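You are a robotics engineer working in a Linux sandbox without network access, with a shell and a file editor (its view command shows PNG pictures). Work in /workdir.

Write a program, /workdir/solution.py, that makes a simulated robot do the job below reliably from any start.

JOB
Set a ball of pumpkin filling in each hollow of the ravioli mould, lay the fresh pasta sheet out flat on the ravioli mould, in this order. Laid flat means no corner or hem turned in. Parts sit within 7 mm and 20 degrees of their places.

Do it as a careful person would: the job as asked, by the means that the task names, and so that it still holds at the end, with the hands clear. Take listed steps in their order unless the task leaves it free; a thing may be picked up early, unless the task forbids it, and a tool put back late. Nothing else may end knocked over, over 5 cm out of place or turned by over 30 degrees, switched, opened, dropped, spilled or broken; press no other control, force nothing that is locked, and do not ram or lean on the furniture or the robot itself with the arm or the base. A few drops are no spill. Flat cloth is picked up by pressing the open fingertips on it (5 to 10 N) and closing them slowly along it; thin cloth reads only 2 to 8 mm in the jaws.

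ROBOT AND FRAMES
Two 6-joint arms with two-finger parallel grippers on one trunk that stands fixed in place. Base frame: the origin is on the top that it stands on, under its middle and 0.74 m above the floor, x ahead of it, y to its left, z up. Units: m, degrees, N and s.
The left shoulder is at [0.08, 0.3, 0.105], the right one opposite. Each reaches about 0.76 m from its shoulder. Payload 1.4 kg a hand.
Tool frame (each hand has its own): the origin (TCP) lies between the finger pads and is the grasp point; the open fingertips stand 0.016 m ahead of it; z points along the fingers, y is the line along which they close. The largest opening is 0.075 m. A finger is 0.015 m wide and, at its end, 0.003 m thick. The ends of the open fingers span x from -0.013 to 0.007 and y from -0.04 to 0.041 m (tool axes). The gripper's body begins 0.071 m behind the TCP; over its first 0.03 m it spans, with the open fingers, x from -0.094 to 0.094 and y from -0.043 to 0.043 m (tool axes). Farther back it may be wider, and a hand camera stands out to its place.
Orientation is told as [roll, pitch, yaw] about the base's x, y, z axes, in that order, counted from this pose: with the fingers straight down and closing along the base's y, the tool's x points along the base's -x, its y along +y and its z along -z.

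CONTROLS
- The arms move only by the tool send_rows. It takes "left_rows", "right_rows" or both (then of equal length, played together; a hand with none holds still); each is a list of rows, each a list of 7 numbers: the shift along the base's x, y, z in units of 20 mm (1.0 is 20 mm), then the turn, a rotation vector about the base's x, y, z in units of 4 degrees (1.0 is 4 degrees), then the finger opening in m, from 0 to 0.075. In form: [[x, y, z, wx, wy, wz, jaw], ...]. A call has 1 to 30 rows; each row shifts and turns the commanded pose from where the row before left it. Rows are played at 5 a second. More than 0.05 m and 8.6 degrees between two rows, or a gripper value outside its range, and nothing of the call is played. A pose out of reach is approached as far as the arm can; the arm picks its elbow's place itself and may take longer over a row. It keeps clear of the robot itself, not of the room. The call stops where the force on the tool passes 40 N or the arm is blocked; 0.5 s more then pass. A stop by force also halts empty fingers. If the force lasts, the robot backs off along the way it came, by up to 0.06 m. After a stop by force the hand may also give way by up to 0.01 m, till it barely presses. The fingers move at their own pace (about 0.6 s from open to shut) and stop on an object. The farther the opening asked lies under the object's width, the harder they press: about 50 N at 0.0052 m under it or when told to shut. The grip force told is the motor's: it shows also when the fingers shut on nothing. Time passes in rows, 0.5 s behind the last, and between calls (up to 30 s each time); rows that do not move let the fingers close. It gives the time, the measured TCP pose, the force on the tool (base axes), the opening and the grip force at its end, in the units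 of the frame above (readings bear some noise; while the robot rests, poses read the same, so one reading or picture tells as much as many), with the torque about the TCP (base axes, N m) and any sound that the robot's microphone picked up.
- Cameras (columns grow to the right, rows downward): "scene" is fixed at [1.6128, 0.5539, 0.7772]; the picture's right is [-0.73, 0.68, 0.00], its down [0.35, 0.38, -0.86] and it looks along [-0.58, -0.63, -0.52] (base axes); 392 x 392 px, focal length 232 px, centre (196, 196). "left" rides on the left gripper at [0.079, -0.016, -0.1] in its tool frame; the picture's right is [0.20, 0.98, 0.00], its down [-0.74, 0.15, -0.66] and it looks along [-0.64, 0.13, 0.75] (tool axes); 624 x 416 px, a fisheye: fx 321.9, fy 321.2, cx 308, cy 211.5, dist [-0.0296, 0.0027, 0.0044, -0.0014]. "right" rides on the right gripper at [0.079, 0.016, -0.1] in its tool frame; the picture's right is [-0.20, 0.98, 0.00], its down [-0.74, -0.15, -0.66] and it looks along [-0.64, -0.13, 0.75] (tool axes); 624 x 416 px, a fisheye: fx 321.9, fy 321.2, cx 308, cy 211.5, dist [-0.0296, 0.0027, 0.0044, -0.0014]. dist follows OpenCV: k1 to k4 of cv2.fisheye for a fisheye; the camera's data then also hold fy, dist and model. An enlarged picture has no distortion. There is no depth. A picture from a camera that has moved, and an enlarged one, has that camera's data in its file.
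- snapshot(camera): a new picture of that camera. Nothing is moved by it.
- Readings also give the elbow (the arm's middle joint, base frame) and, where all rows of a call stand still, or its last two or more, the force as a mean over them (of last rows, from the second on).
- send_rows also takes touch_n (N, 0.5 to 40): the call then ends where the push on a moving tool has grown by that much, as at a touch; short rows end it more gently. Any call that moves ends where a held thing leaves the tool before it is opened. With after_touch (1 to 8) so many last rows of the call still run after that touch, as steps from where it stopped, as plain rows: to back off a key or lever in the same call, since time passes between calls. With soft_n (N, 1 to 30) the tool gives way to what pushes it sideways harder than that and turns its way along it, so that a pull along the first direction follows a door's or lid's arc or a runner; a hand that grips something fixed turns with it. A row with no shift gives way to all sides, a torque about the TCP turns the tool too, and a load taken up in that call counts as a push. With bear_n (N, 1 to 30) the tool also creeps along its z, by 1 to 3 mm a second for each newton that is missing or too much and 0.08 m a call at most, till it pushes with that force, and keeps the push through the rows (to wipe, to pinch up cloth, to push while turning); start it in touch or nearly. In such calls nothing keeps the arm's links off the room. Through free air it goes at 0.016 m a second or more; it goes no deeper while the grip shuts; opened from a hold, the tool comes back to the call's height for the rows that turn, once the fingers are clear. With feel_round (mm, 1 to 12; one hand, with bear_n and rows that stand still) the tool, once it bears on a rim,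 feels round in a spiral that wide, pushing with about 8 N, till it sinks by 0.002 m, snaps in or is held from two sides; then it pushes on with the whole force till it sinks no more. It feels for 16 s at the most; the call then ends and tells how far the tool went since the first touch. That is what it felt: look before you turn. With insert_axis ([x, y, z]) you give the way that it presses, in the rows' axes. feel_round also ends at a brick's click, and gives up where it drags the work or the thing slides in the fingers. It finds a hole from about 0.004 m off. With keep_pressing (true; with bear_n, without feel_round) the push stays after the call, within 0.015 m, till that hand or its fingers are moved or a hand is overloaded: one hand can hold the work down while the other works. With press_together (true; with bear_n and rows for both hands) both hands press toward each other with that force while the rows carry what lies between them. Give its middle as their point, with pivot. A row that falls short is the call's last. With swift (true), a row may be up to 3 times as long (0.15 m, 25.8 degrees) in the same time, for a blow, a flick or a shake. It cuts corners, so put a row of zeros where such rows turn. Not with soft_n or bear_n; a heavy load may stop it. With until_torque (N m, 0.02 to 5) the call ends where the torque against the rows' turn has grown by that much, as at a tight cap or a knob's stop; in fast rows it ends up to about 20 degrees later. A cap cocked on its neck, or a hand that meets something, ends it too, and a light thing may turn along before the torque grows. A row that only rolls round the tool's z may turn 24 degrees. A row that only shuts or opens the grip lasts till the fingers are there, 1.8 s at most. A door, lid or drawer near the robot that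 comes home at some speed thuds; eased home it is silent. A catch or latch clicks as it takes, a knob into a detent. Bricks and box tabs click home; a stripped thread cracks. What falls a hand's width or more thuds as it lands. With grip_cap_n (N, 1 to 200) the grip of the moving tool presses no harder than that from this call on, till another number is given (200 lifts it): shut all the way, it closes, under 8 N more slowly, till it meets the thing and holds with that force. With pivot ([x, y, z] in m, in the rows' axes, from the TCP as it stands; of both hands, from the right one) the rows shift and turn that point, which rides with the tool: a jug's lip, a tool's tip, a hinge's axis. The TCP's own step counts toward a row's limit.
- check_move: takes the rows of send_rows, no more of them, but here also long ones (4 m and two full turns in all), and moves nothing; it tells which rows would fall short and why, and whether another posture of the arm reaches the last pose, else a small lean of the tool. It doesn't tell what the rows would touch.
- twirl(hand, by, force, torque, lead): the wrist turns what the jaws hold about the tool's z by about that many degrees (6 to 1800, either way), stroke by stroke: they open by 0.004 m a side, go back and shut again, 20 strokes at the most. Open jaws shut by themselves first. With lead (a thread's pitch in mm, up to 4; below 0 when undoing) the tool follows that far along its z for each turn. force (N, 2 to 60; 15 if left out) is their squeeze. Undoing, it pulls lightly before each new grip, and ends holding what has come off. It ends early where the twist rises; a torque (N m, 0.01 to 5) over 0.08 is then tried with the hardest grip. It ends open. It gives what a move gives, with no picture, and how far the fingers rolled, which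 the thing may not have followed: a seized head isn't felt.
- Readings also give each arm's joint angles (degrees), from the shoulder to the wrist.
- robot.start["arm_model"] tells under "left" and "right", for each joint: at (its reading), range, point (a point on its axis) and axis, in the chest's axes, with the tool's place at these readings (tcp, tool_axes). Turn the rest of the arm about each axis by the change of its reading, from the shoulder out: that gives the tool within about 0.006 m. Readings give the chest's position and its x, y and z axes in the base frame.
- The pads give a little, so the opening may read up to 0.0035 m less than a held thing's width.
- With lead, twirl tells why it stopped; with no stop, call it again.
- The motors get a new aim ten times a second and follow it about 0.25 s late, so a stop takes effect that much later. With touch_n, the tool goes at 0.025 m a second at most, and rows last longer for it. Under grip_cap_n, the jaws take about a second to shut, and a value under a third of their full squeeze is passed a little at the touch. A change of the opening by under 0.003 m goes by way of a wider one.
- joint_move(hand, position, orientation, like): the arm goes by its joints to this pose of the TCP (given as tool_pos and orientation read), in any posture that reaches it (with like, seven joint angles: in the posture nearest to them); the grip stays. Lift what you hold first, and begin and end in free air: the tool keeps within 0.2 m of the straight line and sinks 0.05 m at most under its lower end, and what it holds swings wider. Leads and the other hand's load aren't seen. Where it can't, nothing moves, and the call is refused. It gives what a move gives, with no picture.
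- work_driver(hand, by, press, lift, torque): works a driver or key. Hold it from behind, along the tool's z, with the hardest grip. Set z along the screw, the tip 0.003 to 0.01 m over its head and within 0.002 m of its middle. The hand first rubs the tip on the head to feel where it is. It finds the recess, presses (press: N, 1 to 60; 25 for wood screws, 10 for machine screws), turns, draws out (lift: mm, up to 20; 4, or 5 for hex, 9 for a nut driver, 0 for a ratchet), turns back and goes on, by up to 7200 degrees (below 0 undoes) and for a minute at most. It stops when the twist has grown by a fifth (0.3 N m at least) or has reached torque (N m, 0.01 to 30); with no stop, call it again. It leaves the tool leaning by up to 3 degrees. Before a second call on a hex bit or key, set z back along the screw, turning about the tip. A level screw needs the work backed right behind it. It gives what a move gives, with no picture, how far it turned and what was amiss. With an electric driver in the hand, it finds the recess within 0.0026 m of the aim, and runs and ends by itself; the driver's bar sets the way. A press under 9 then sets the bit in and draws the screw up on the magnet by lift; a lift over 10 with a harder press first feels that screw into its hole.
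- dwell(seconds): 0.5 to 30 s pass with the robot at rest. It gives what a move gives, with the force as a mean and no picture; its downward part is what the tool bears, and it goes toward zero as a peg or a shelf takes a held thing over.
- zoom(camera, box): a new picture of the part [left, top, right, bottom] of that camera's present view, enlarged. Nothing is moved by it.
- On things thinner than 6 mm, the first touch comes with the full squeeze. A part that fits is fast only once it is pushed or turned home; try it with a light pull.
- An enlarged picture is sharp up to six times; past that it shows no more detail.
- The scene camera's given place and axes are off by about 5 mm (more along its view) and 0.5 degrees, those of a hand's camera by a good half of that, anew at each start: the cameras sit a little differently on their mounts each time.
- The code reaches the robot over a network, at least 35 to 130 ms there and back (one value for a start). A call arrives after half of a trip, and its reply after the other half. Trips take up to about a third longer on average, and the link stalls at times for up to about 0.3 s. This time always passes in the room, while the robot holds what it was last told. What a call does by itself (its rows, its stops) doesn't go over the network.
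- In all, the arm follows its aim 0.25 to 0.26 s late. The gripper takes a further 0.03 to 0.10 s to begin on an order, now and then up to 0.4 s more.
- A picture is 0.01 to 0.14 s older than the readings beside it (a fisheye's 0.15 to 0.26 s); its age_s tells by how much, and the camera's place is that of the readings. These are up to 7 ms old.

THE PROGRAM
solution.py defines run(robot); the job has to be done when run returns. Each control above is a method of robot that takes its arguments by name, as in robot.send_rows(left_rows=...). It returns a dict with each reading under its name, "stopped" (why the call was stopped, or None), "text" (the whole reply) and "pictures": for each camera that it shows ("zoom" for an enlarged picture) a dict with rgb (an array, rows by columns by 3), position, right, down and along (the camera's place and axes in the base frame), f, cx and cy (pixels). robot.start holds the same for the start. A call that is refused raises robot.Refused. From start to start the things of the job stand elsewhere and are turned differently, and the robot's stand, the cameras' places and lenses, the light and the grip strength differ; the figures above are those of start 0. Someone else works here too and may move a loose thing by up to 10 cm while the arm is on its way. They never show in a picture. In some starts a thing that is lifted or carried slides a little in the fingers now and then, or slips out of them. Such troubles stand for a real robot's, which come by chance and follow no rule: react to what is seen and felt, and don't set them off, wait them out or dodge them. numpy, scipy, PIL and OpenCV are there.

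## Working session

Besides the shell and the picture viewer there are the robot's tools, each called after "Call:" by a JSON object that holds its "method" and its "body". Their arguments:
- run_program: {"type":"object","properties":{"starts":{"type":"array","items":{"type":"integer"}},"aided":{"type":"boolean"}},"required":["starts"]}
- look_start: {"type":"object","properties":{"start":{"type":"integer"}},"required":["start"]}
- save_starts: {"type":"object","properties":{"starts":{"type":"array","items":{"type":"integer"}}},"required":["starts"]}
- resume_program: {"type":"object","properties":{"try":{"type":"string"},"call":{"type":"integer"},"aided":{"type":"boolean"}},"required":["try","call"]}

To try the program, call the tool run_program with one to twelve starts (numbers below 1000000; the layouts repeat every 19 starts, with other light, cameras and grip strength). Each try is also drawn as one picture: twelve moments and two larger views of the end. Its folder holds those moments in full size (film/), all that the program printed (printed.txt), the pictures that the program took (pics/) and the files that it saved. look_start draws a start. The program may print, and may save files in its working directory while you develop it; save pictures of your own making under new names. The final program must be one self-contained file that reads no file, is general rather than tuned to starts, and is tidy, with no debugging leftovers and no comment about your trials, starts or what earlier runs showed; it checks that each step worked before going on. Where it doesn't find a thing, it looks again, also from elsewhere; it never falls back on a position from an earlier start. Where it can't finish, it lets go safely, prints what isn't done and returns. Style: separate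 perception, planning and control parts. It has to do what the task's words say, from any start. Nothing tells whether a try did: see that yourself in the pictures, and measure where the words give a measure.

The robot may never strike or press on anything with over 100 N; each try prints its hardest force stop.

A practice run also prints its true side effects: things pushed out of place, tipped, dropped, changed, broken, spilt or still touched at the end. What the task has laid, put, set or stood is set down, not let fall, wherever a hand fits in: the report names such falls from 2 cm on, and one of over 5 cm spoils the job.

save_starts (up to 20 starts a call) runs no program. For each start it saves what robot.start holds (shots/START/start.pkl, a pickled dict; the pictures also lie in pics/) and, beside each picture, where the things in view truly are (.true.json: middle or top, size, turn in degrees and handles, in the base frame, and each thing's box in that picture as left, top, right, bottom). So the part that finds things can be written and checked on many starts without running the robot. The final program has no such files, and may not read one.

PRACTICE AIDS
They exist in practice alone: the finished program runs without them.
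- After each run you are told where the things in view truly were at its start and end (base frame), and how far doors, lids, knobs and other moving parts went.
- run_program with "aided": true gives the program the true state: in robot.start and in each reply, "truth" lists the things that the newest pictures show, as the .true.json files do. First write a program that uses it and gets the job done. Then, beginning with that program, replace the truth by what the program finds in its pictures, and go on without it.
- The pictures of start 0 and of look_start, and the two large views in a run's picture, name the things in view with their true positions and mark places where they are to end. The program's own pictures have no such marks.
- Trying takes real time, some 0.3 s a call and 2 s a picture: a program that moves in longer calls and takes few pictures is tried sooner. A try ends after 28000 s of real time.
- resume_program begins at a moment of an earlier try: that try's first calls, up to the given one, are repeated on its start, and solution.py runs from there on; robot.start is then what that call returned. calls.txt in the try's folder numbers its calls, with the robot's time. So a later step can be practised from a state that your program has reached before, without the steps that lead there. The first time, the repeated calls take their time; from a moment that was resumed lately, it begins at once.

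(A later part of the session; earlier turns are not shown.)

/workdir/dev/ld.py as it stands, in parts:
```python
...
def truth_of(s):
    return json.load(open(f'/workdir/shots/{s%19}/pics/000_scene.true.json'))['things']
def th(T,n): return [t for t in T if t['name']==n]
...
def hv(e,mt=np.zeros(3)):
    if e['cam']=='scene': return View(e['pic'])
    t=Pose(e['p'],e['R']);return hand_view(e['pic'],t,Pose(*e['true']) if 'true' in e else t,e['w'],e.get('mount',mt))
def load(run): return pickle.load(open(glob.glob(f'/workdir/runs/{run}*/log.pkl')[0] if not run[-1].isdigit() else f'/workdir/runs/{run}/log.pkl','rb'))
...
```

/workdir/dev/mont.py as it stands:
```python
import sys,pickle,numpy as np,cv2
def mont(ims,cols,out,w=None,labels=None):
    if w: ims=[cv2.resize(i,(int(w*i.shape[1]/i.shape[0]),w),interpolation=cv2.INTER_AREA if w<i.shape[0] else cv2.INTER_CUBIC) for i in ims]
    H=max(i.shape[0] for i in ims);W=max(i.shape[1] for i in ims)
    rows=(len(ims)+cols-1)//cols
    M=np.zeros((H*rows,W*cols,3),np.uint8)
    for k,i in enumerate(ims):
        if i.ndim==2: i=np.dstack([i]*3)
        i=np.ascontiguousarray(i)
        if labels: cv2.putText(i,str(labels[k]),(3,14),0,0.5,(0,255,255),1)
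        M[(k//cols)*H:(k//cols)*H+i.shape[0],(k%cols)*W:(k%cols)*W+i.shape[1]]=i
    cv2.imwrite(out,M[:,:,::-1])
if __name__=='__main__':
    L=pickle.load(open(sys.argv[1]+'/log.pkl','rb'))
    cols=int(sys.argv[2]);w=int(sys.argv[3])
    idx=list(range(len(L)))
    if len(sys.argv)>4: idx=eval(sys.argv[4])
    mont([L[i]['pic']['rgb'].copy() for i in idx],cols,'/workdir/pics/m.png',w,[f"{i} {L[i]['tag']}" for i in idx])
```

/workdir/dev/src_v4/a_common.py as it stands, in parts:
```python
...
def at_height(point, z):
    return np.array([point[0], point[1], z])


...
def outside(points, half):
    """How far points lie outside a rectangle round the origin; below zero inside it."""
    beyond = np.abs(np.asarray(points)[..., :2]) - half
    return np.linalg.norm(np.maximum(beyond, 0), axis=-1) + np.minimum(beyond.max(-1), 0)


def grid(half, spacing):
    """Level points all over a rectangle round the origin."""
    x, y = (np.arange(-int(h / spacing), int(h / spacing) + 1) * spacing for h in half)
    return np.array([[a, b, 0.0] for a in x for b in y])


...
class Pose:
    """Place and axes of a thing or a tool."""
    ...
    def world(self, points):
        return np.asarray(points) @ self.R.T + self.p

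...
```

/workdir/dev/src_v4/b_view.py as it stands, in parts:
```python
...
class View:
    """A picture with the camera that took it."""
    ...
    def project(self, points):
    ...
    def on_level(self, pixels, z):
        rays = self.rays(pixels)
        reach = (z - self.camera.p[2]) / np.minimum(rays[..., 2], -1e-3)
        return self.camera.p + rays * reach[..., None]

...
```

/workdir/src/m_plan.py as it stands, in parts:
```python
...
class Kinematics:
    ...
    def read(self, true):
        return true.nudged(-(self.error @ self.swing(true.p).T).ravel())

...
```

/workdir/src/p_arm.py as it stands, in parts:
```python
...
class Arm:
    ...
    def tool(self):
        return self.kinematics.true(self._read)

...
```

```bash
cd /workdir && grep -h -E "lane|hem| end |entry|rocks|survey" runs/040_start25/dbg.txt runs/040_start37/dbg.txt runs/040_start19/dbg.txt runs/040_start26/dbg.txt | sed -E 's/ +/ /g' | cut -c1-120; cat > dev/pics.py <<'EOF'
import sys,pickle,numpy as np
sys.path.insert(0,'/workdir/dev')
from mont import mont
# usage: pics.py cols height run:c1,c2,... run:c1-c2
cols,h=int(sys.argv[1]),int(sys.argv[2]);ims=[];lab=[]
for a in sys.argv[3:]:
    run,cs=a.split(':');L=pickle.load(open(f'/workdir/runs/{run}/log.pkl','rb'))
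    rs=[tuple(map(int,(c.split('-')*2)[:2] if '-' not in c else c.split('-'))) for c in cs.split(',')]
    for e in L:
        c=int(e['tag'].split()[0][1:])
        if any(lo<=c<=hi for lo,hi in rs): ims.append(e['pic']['rgb'].copy());lab.append(run[-7:]+' '+e['tag'])
mont(ims,cols,'/workdir/pics/m.png',h,lab);print(lab)
EOF
python3 dev/pics.py 3 277 040_start25:212-231 040_start37:405-424
```

```text
[7 8s] survey left [399. 102.7 26. ] 40.0
[143 148s] survey left [398.4 102.7 25.9] 39.7
[195 226s] lane [401.8 101.9 21.8] -138.4 skew -0.5 [ 3.7 -0. -0.8]
[198 229s] survey left [399.7 104. 25.9] -140.1
[201 234s] hem [0.1 3.7 0. ] -0.2 0.98
[212 244s] hem [ 0.9 -2.1 0. ] -1.1 0.86
[217 256s] entry 2.7
[218 256s] mould at entry [ 2.5 -0.7 0. ] 0.1
[218 256s] rocks [0, -15, -28, -28, -28, -24, -12]
[224 269s] end [57.2 -0.2 12.9] 2.7
[7 8s] survey left [408.8 71.7 26. ] 23.9
[230 168s] survey right [408.3 94.3 26. ] 25.8
[351 269s] survey left [409.7 71.2 26. ] 23.7
[391 334s] lane [409.2 70. 34.2] -152.7 skew -3.7 [-4.2 0.3 -0.7]
[394 337s] survey left [410.2 70.4 27.1] -156.0
[398 342s] hem [-3.4 -1.9 0. ] 0.2 1.0
[405 348s] hem [ 0.4 -1.2 0. ] -1.6 0.95
[410 364s] entry 3.2
[411 364s] mould at entry [-9.9 2.2 0. ] -0.0
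[411 364s] rocks [8, -11, -20, -28, -28, -24, -12]
[417 377s] end [57.3 0.7 12.7] 3.2
[7 8s] survey left [406.8 85.6 26. ] 40.3
[158 165s] survey left [407.5 84.8 27.2] 40.1
[169 181s] lane [406.1 83.9 28.1] -139.7 skew -0.7 [-1.8 0. -0.8]
[172 184s] survey left [407.1 85.4 26. ] -139.8
[175 188s] hem [-0.6 0.3 0. ] -0.4 0.96
[184 197s] hem [-0.5 -0. 0. ] -0.0 0.93
[189 212s] entry 3.2
[190 212s] mould at entry [-3.3 0.4 0. ] 0.1
[190 212s] rocks [4, -15, -28, -28, -28, -24, -12]
[194 223s] end [56.9 -0. 13.3] 3.2
[7 8s] survey left [390.8 74.8 26. ] 26.0
[171 178s] survey left [389. 74.2 26.2] 25.8
[182 195s] lane [393.5 74.9 26.2] -149.0 skew -5.0 [ 0.3 -0. -0.5]
[185 198s] survey left [392.2 75.3 25.9] -154.0
[188 202s] hem [-4.6 5.6 0. ] 0.1 0.96
[198 212s] hem [0.4 0.2 0. ] -1.1 0.95
[203 229s] entry 2.6
[204 229s] mould at entry [-5.7 -1.3 0. ] 0.3
[204 229s] rocks [12, -3, -16, -28, -28, -24, -12]
[208 240s] end [57. -0.1 12.7] 2.6
['start25 c212 244s', 'start25 c216 251s', 'start25 c218 256s', 'start25 c225 269s', 'start25 c227 272s', 'start25 c231 276s', 'start37 c405 348s', 'start37 c409 359s', 'start37 c411 364s', 'start37 c418 377s', 'start37 c420 379s', 'start37 c424 383s']
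```

View /workdir/pics/m.png

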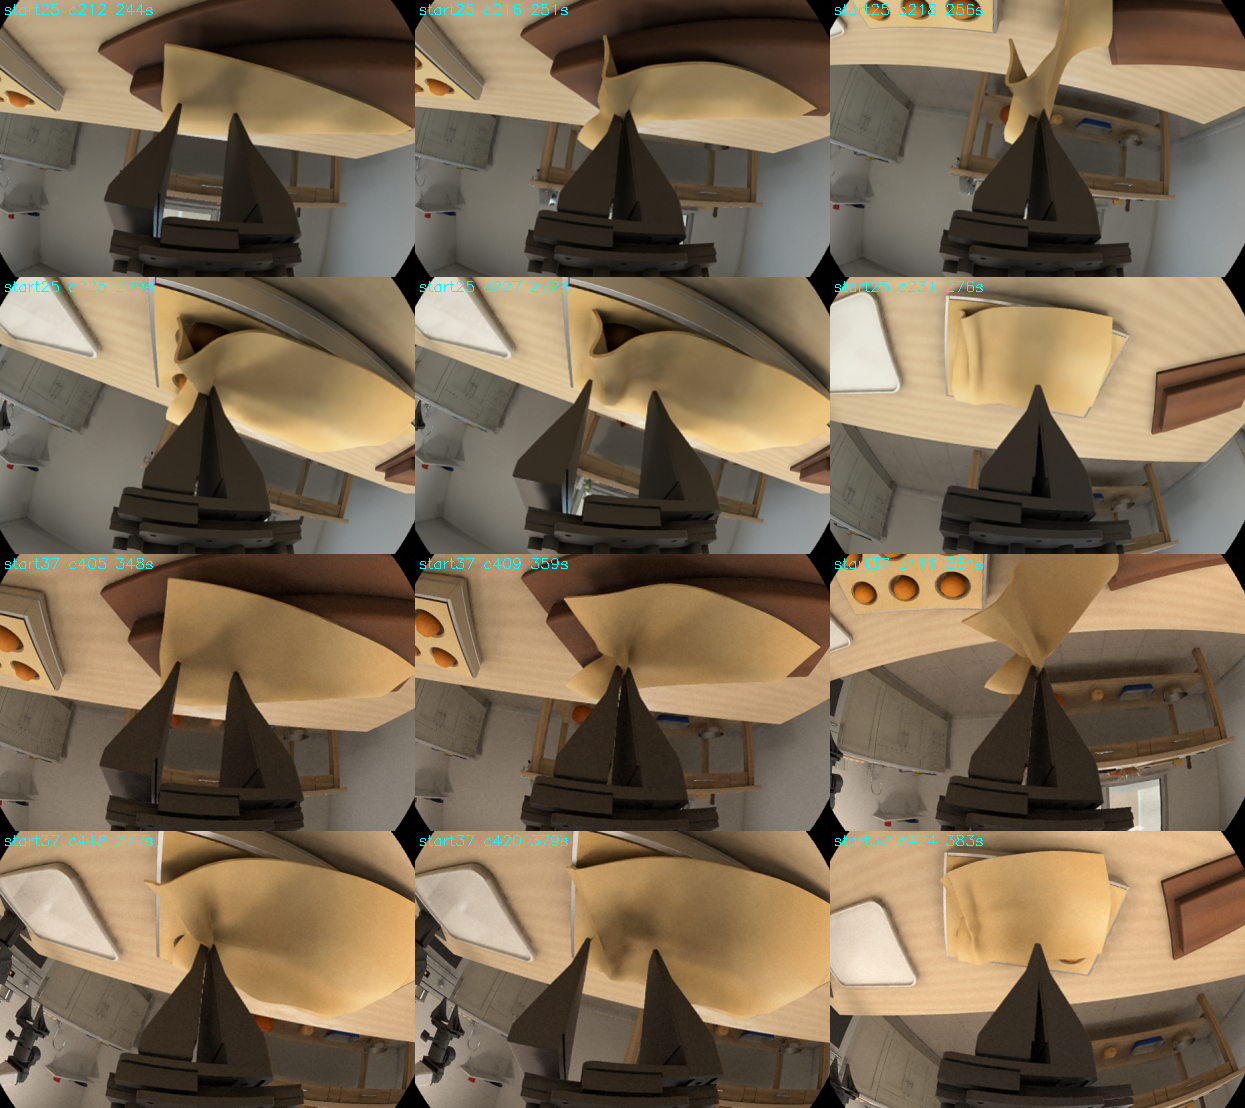

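```bash
cd /workdir && python3 dev/pics.py 2 416 040_start33:474-490; sed -n 1,369p runs/040_start33/calls.txt | awk '{print $4}' | uniq -c | awk '$1>12' | tr '\n' ';'
```

```text
['start33 c475 233s', 'start33 c476 233s', 'start33 c479 239s', 'start33 c483 249s', 'start33 c486 252s', 'start33 c489 255s']
    287 check_move;
```

View /workdir/pics/m.png

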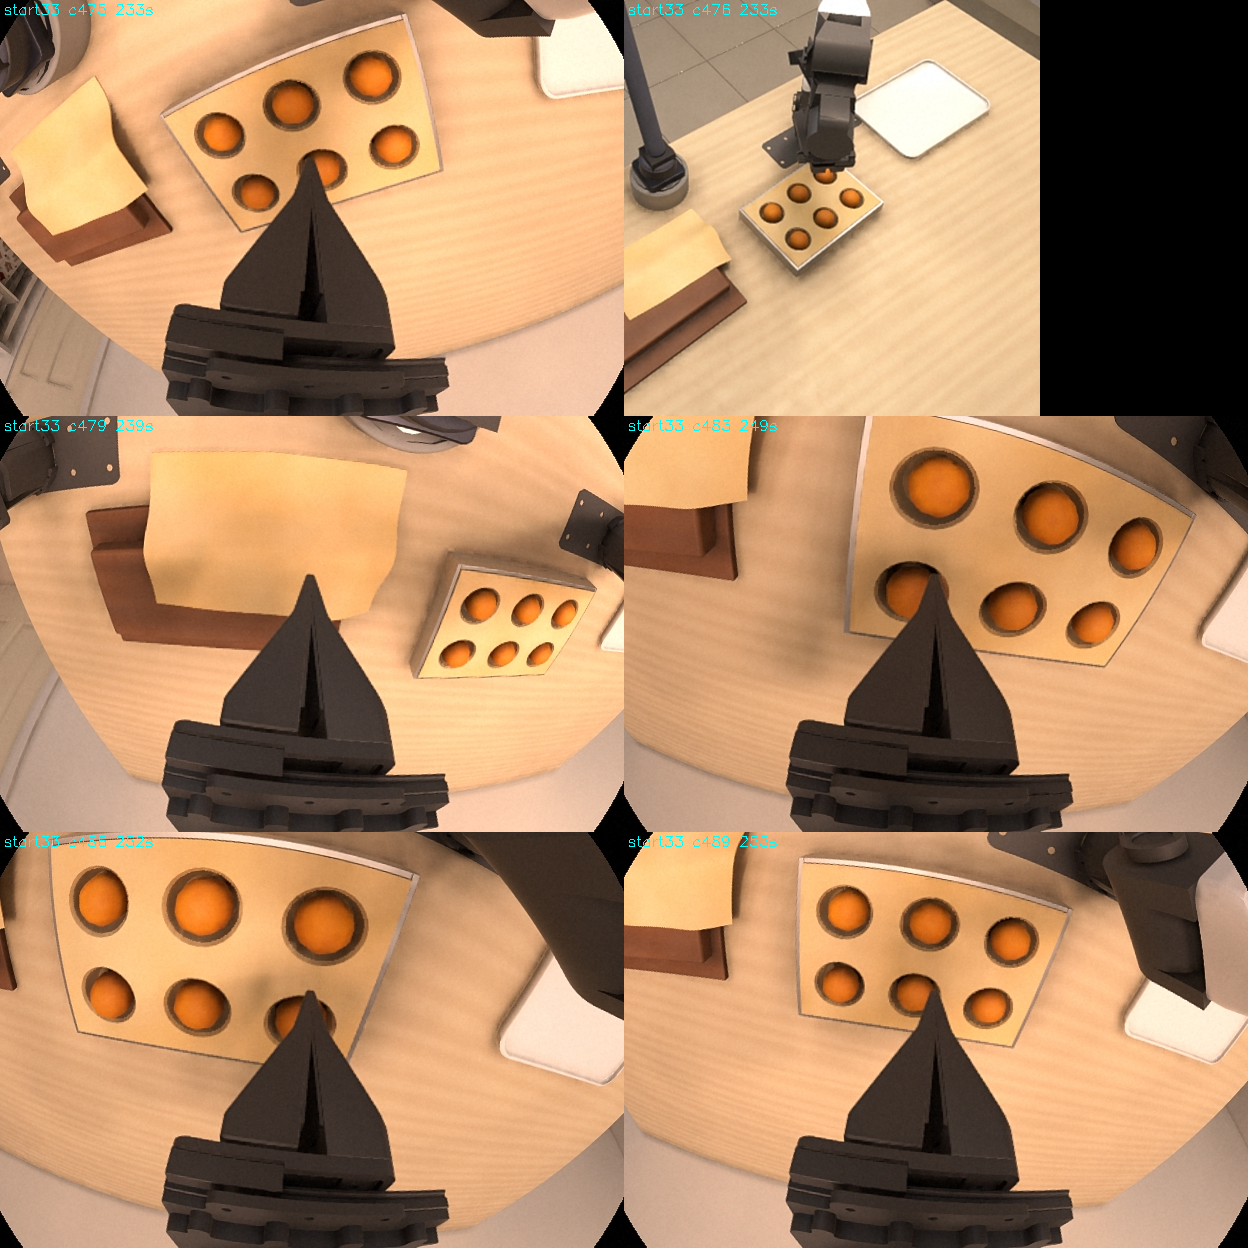

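```bash
cd /workdir && cat > /tmp/c.py <<'EOF'
exec(open('/workdir/dev/ld.py').read())
np.set_printoptions(precision=2)
def tint(c): c=np.log(np.asarray(c)+4);return np.array([c[0]-c[1],c[1]-c[2]])
rows=[]
for d in sorted(glob.glob('/workdir/runs/0[34][05]_start*')):
    s=int(d.split('start')[1]);L=pickle.load(open(d+'/log.pkl','rb'));T=truth_of(s)
    txt=open(d+'/dbg.txt').read().split('\n');c=[int(l.split()[0][1:]) for l in txt if ' sheet [' in l]
    if not c: continue
    e=[e for e in L if e['tag'].startswith(f'c{c[0]} ')][0];v=hv(e)
    sh=th(T,'fresh pasta sheet')[0];tool=Pose(*e['true'])
    col=lambda P: np.median(v.read(v.project(np.array(P))[None])[0][0],0)
    dough=col(at_height(sh['centre'],0.02)+grid([0.02,0.02],0.004))
    fing=col(tool.world([[0.016,y,z] for y in (-0.012,-0.008,0.008,0.012) for z in np.arange(-0.05,-0.035,0.002)]))
    rr,cc=np.indices(v.usable.shape);P=v.on_level(np.dstack([cc,rr]).astype(float),0.0)
    near=(np.linalg.norm((P-sh['centre'])[...,:2],axis=-1)<0.25)&(v.usable>0)
    px=v.rgb[near];tab=np.median(px[px[:,1]>np.percentile(px[:,1],40)],0)
    dark=px[(px[:,1]<0.5*tab[1])&(px[:,0]>1.25*px[:,1])&(px[:,1]>14)]
    brd=np.median(dark,0)
    rows.append(np.r_[tint(fing),tint(tab),tint(dough),tint(brd)])
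    print(d[-11:],fing.astype(int),tint(fing),'tab',tab.astype(int),tint(tab),'dough',dough.astype(int),tint(dough),'board',brd.astype(int),tint(brd))
R=np.array(rows);print(R.mean(0),R.std(0));print('fing-rel',(R-np.tile(R[:,:2],4)).mean(0),(R-np.tile(R[:,:2],4)).std(0));print('tab-rel',(R-np.tile(R[:,2:4],4)).mean(0),(R-np.tile(R[:,2:4],4)).std(0))
EOF
python3 /tmp/c.py | sed -E 's/ +/ /g; s/\[ /[/g'
```

```text
030_start10 [55 46 36] [0.16 0.23] tab [219 181 133] [0.19 0.3 ] dough [202 161 105] [0.22 0.41] board [102 68 47] [0.39 0.34]
/030_start2 [50 43 32] [0.15 0.25] tab [216 184 134] [0.16 0.31] dough [185 154 101] [0.18 0.41] board [101 71 49] [0.34 0.34]
/030_start4 [40 36 29] [0.11 0.18] tab [171 149 115] [0.13 0.25] dough [150 126 84] [0.17 0.39] board [72 50 36] [0.34 0.31]
/030_start6 [53 47 38] [0.11 0.18] tab [207 186 144] [0.1 0.25] dough [198 168 114] [0.16 0.38] board [104 71 49] [0.35 0.35]
/030_start7 [62 55 47] [0.12 0.14] tab [235 203 162] [0.14 0.22] dough [218 182 128] [0.17 0.34] board [92 63 44] [0.36 0.32]
/030_start8 [58 53 45] [0.08 0.15] tab [239 220 176] [0.08 0.22] dough [210 183 129] [0.14 0.34] board [132 97 75] [0.3 0.24]
035_start11 [56 46 35] [0.18 0.24] tab [231 192 142] [0.18 0.29] dough [204 162 104] [0.23 0.43] board [105 69 47] [0.4 0.34]
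035_start12 [63 55 46] [0.13 0.17] tab [251 222 172] [0.12 0.25] dough [253 222 158] [0.13 0.33] board [122 84 62] [0.36 0.28]
035_start13 [53 47 39] [0.11 0.17] tab [217 190 148] [0.13 0.24] dough [194 163 110] [0.17 0.38] board [105 73 47] [0.35 0.41]
035_start14 [48 50 51] [-0.03 -0.02] tab [194 165 119] [0.16 0.32] dough [187 156 106] [0.17 0.38] board [94 64 45] [0.37 0.32]
035_start15 [55 47 38] [0.15 0.18] tab [233 195 148] [0.17 0.27] dough [191 156 106] [0.2 0.37] board [102 68 50] [0.38 0.29]
035_start16 [64 52 41] [0.19 0.23] tab [244 206 153] [0.17 0.29] dough [215 173 112] [0.21 0.41] board [102 66 43] [0.4 0.4]
035_start17 [62 51 41] [0.19 0.19] tab [244 203 152] [0.18 0.28] dough [210 165 109] [0.23 0.41] board [119 78 56] [0.41 0.32]
035_start18 [52 47 40] [0.09 0.15] tab [207 184 146] [0.12 0.23] dough [181 155 107] [0.15 0.35] board [101 70 51] [0.34 0.3 ]
040_start19 [51 44 38] [0.13 0.14] tab [207 178 141] [0.15 0.23] dough [182 151 105] [0.18 0.35] board [100 69 52] [0.36 0.26]
040_start20 [49 43 39] [0.12 0.1 ] tab [199 163 114] [0.2 0.35] dough [208 166 111] [0.22 0.39] board [84 54 36] [0.41 0.36]
040_start21 [57 48 38] [0.17 0.2 ] tab [234 196 145] [0.17 0.3 ] dough [196 157 102] [0.22 0.41] board [107 72 51] [0.38 0.32]
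040_start22 [57 48 37] [0.17 0.23] tab [232 194 145] [0.17 0.29] dough [200 160 102] [0.22 0.43] board [99 66 45] [0.39 0.34]
040_start23 [52 45 37] [0.14 0.17] tab [206 175 136] [0.16 0.24] dough [180 147 100] [0.19 0.37] board [89 60 44] [0.36 0.28]
040_start24 [65 56 45] [0.13 0.2 ] tab [251 215 161] [0.15 0.28] dough [229 189 123] [0.19 0.41] board [120 81 55] [0.37 0.37]
040_start25 [51 45 38] [0.1 0.17] tab [206 179 137] [0.14 0.26] dough [188 158 106] [0.17 0.38] board [100 68 46] [0.36 0.36]
040_start26 [62 53 43] [0.13 0.2 ] tab [234 206 158] [0.12 0.26] dough [210 176 118] [0.17 0.39] board [92 63 42] [0.36 0.37]
040_start27 [53 45 36] [0.16 0.19] tab [216 177 133] [0.19 0.28] dough [190 152 101] [0.22 0.39] board [110 73 54] [0.39 0.29]
040_start28 [60 57 52] [0.05 0.07] tab [234 193 137] [0.19 0.33] dough [220 175 109] [0.22 0.46] board [122 81 54] [0.4 0.38]
040_start33 [67 54 49] [0.19 0.1 ] tab [252 185 125] [0.3 0.38] dough [241 173 107] [0.33 0.46] board [113 71 47] [0.45 0.38]
040_start37 [47 39 30] [0.17 0.24] tab [189 154 113] [0.2 0.3] dough [161 126 79] [0.24 0.45] board [92 60 39] [0.39 0.4 ]
[0.13 0.17 0.16 0.28 0.2 0.39 0.37 0.33] [0.05 0.06 0.04 0.04 0.04 0.04 0.03 0.04]
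fing-rel [0. 0. 0.03 0.1 0.06 0.22 0.24 0.16] [0. 0. 0.05 0.08 0.04 0.06 0.04 0.07]
tab-rel [-0.03 -0.1 0. 0. 0.03 0.12 0.21 0.06] [0.05 0.08 0. 0. 0.01 0.02 0.02 0.04]
```

```bash
cd /workdir && cat > /tmp/c.py <<'EOF'
exec(open('/workdir/dev/ld.py').read())
np.set_printoptions(precision=2)
def table_tint(view):
    rows,columns=np.indices(view.usable.shape)[:,::4,::4]
    points=view.on_level(np.dstack([columns,rows]),0.0)
    colours=view.rgb[::4,::4][outside(points-[0.35,0,0],np.array([0.35,0.6]))<0]
    if len(colours)<50: return np.array([np.nan]*2)
    colours=colours[colours[:,1]>0.7*np.percentile(colours[:,1],90)]
    return -np.median(np.diff(np.log(colours+4)),0)
for d in sorted(glob.glob('/workdir/runs/0[34][05]_start*'))[::2]+['/workdir/runs/040_start33']:
    s=int(d.split('start')[1]);L=pickle.load(open(d+'/log.pkl','rb'))
    A=np.array([table_tint(hv(e)) for e in L if e['cam']=='left' and e['p'][2]>0.11])
    B=np.array([table_tint(hv(e)) for e in L if e['cam']=='left' and e['p'][2]<=0.11])
    S=np.array([table_tint(hv(e)) for e in L if e['cam']=='scene'])
    st=''
    if s<19:
        P=pickle.load(open(f'/workdir/shots/{s}/start.pkl','rb'))['pictures'];st=[table_tint(View(P[c])) for c in('left','scene')]
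    print(d[-7:],'high',A[0],np.median(A,0),A.std(0),'low',np.median(B,0),B.std(0),'scene',np.median(S,0),S.std(0),'start',*st)
EOF
python3 /tmp/c.py | sed -E 's/ +/ /g; s/\[ /[/g; s/0\././g'
```

```text
start10 high [.18 .27] [.18 .27] [. .] low [.18 .27] [.04 .07] scene [.19 .29] [. .] start [.18 .28] [.19 .29]
_start4 high [.12 .21] [.12 .21] [. .01] low [.12 .21] [.04 .08] scene [.13 .17] [. .] start [.12 .22] [.13 .18]
_start7 high [.13 .2 ] [.13 .21] [. .] low [.13 .21] [.04 .07] scene [.18 .21] [. .] start [.13 .21] [.17 .21]
start11 high [.17 .26] [.17 .26] [. .] low [.17 .26] [.04 .06] scene [.1 .24] [. .] start [.18 .27] [.11 .24]
start13 high [.12 .22] [.12 .22] [. .] low [.12 .22] [.04 .08] scene [.14 .24] [. .] start [.12 .23] [.14 .24]
start15 high [.16 .23] [.16 .23] [.01 . ] low [.16 .23] [.03 .06] scene [.15 .23] [. .] start [.16 .23] [.15 .23]
start17 high [.17 .26] [.16 .26] [.03 . ] low [.15 .25] [.03 .06] scene [.17 .28] [. .] start [.18 .26] [.18 .27]
_start4 high [.12 .21] [.12 .21] [. .] low [.13 .23] [.01 .02] scene [.13 .17] [. .] start [.12 .22] [.13 .18]
start20 high [.17 .25] [.17 .25] [. .01] low [.17 .25] [.03 .07] scene [.16 .26] [.01 .01] start
start22 high [.16 .27] [.15 .27] [.02 . ] low [.12 .26] [.05 .07] scene [.16 .25] [.01 .03] start
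start24 high [.13 .26] [.13 .26] [.02 . ] low [.11 .26] [.04 .07] scene [.14 .25] [. .] start
start26 high [.11 .24] [.11 .24] [.01 . ] low [.11 .23] [.03 .07] scene [.15 .25] [. .] start
start28 high [.17 .27] [.17 .27] [. .] low [.16 .27] [.03 .07] scene [.17 .26] [. .] start
start37 high [.19 .28] [.19 .28] [. .01] low [.19 .27] [.05 .08] scene [.14 .23] [. .01] start
start33 high [.28 .32] [.28 .31] [.02 .01] low [.28 .32] [.03 .07] scene [.17 .26] [. .] start
```

```bash
cd /workdir && python3 dev/pics.py 3 277 040_start22:182-187,211,212 040_start20:62-73 040_start27:138-142 040_start33:392-394
```

```text
['start22 c183 177s', 'start20 c62 52s', 'start20 c73 58s', 'start27 c142 118s', 'start33 c394 149s']
```

View /workdir/pics/m.png

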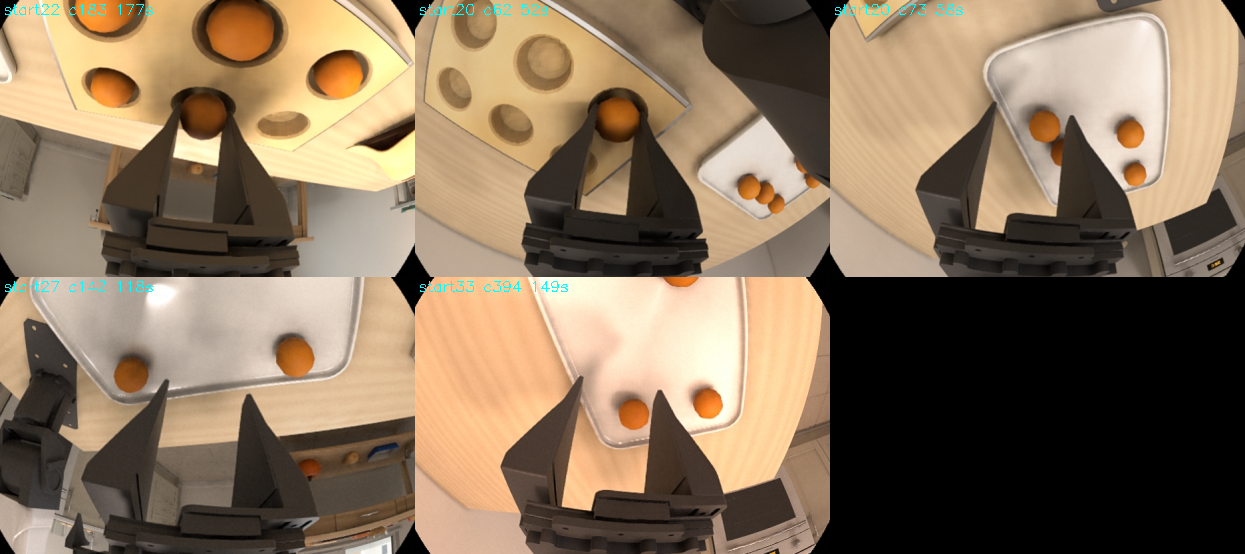

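```bash
cd /workdir && cat dev/mkxl.py; cat dev/xl.py | cut -c1-200
```

```text
# experiment that starts after the pinch (resume at the 'pinched' call) or at the first 'laid' look of any of the runs: mkxl.py RUNS
exec(open('/workdir/dev/ld.py').read())
import re
k=Kinematics(pickle.load(open('shots/0/start.pkl','rb'))['arm_model']['left'],np.array([0,0,0.105]))
nums=lambda s:[float(x) for x in re.findall(r'-?\d+\.?\d*',s)]
out=[]
for run in sys.argv[1:]:
    L=load(run);d=open(f'runs/{run}/dbg.txt').read()
    e=[e for e in L if e.get('extra') and e['extra'][0]=='reference'][-1]
    err=np.array([e['true'][0]-e['p'],turn_of(e['true'][1]@e['R'].T)])@k.swing(e['p'])
    ln=nums(re.findall(r'lane (.*)',d)[-1]);h=re.findall(r'hold left (-?\d) (-?\d+)',d)[-1];g=nums(re.findall(r'touch (.*)',d)[-1])
    c=int(re.findall(r'\[(\d+) \d+s\] pinched',d)[-1]);p=[x for x in L if x['tag'].startswith(f'c{c} ')][0]['p']
    l=[x for x in L if x.get('extra') and x['extra'][0]=='laid']
    base=dict(err=err.tolist(),mount=e['mount'].tolist(),seen=[a.tolist() for a in e['extra'][1]],outlook=[a.tolist() for a in e['true']],lane=ln,hold=[int(x) for x in h],g=g[1]/1000)
    out.append(dict(base,p=p.tolist(),stage='pinched'))
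    if l: out.append(dict(base,p=l[0]['p'].tolist(),stage='laid'))
    print(run,'pinched at call',c,'laid at',l and l[0]['tag'])
open('dev/xl.py','w').write(f'''_S={out}
def experiment(robot):
    s=min(_S,key=lambda s:np.linalg.norm(np.array(s['p'])-robot.start['left_tool_pos']))
    place=Workplace(robot);arm=place.active=place.arms[0];arm.kinematics.error=np.array(s['err']);arm.mount_errors=[np.array(s['mount'])]*15;arm.pose_errors=[arm.kinematics.error]*2
    seen=place.mould=Pose(*map(np.array,s['seen']));outlook=Pose(*map(np.array,s['outlook']));outlook=outlook.shifted(0.008*UP);ln=s['lane'];arm.jaw=0.0
    c=Covering(place);hold=Hold(arm.kinematics,*s['hold'],ln[4]);now=mould=Pose(np.array(ln[:3])/1000,about_z(ln[3]))
    try:
        if s['stage']=='pinched':
            arm._sent=arm._read.shifted(0.005*UP)
            now=c.lay(arm,hold,mould,np.array([s['g']-PINCH[0],0,0]))
        else: arm._sent=arm._read.shifted(0.008*UP)
        c.centre(arm, hold, now, *(now.carrying(mould, pose) for pose in (outlook, seen)))
    except (Unfinished, Interrupted) as reason: print('Not done:', reason)
''')
_S=[{'err': [[0.0, 0.0, 0.0007902462742520322], [-0.013867401151239495, -0.04278291234947985, -1.572623249385738e-18]], 'mount': [-0.0008753890368249643, 0.0008931771187983705, -0.00021066030580061142
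def experiment(robot):
    s=min(_S,key=lambda s:np.linalg.norm(np.array(s['p'])-robot.start['left_tool_pos']))
    place=Workplace(robot);arm=place.active=place.arms[0];arm.kinematics.error=np.array(s['err']);arm.mount_errors=[np.array(s['mount'])]*15;arm.pose_errors=[arm.kinematics.error]*2
    seen=place.mould=Pose(*map(np.array,s['seen']));outlook=Pose(*map(np.array,s['outlook']));outlook=outlook.shifted(0.008*UP);ln=s['lane'];arm.jaw=0.0
    c=Covering(place);hold=Hold(arm.kinematics,*s['hold'],ln[4]);now=mould=Pose(np.array(ln[:3])/1000,about_z(ln[3]))
    try:
        if s['stage']=='pinched':
            arm._sent=arm._read.shifted(0.005*UP)
            now=c.lay(arm,hold,mould,np.array([s['g']-PINCH[0],0,0]))
        else: arm._sent=arm._read.shifted(0.008*UP)
        c.centre(arm, hold, now, *(now.carrying(mould, pose) for pose in (outlook, seen)))
    except (Unfinished, Interrupted) as reason: print('Not done:', reason)
```

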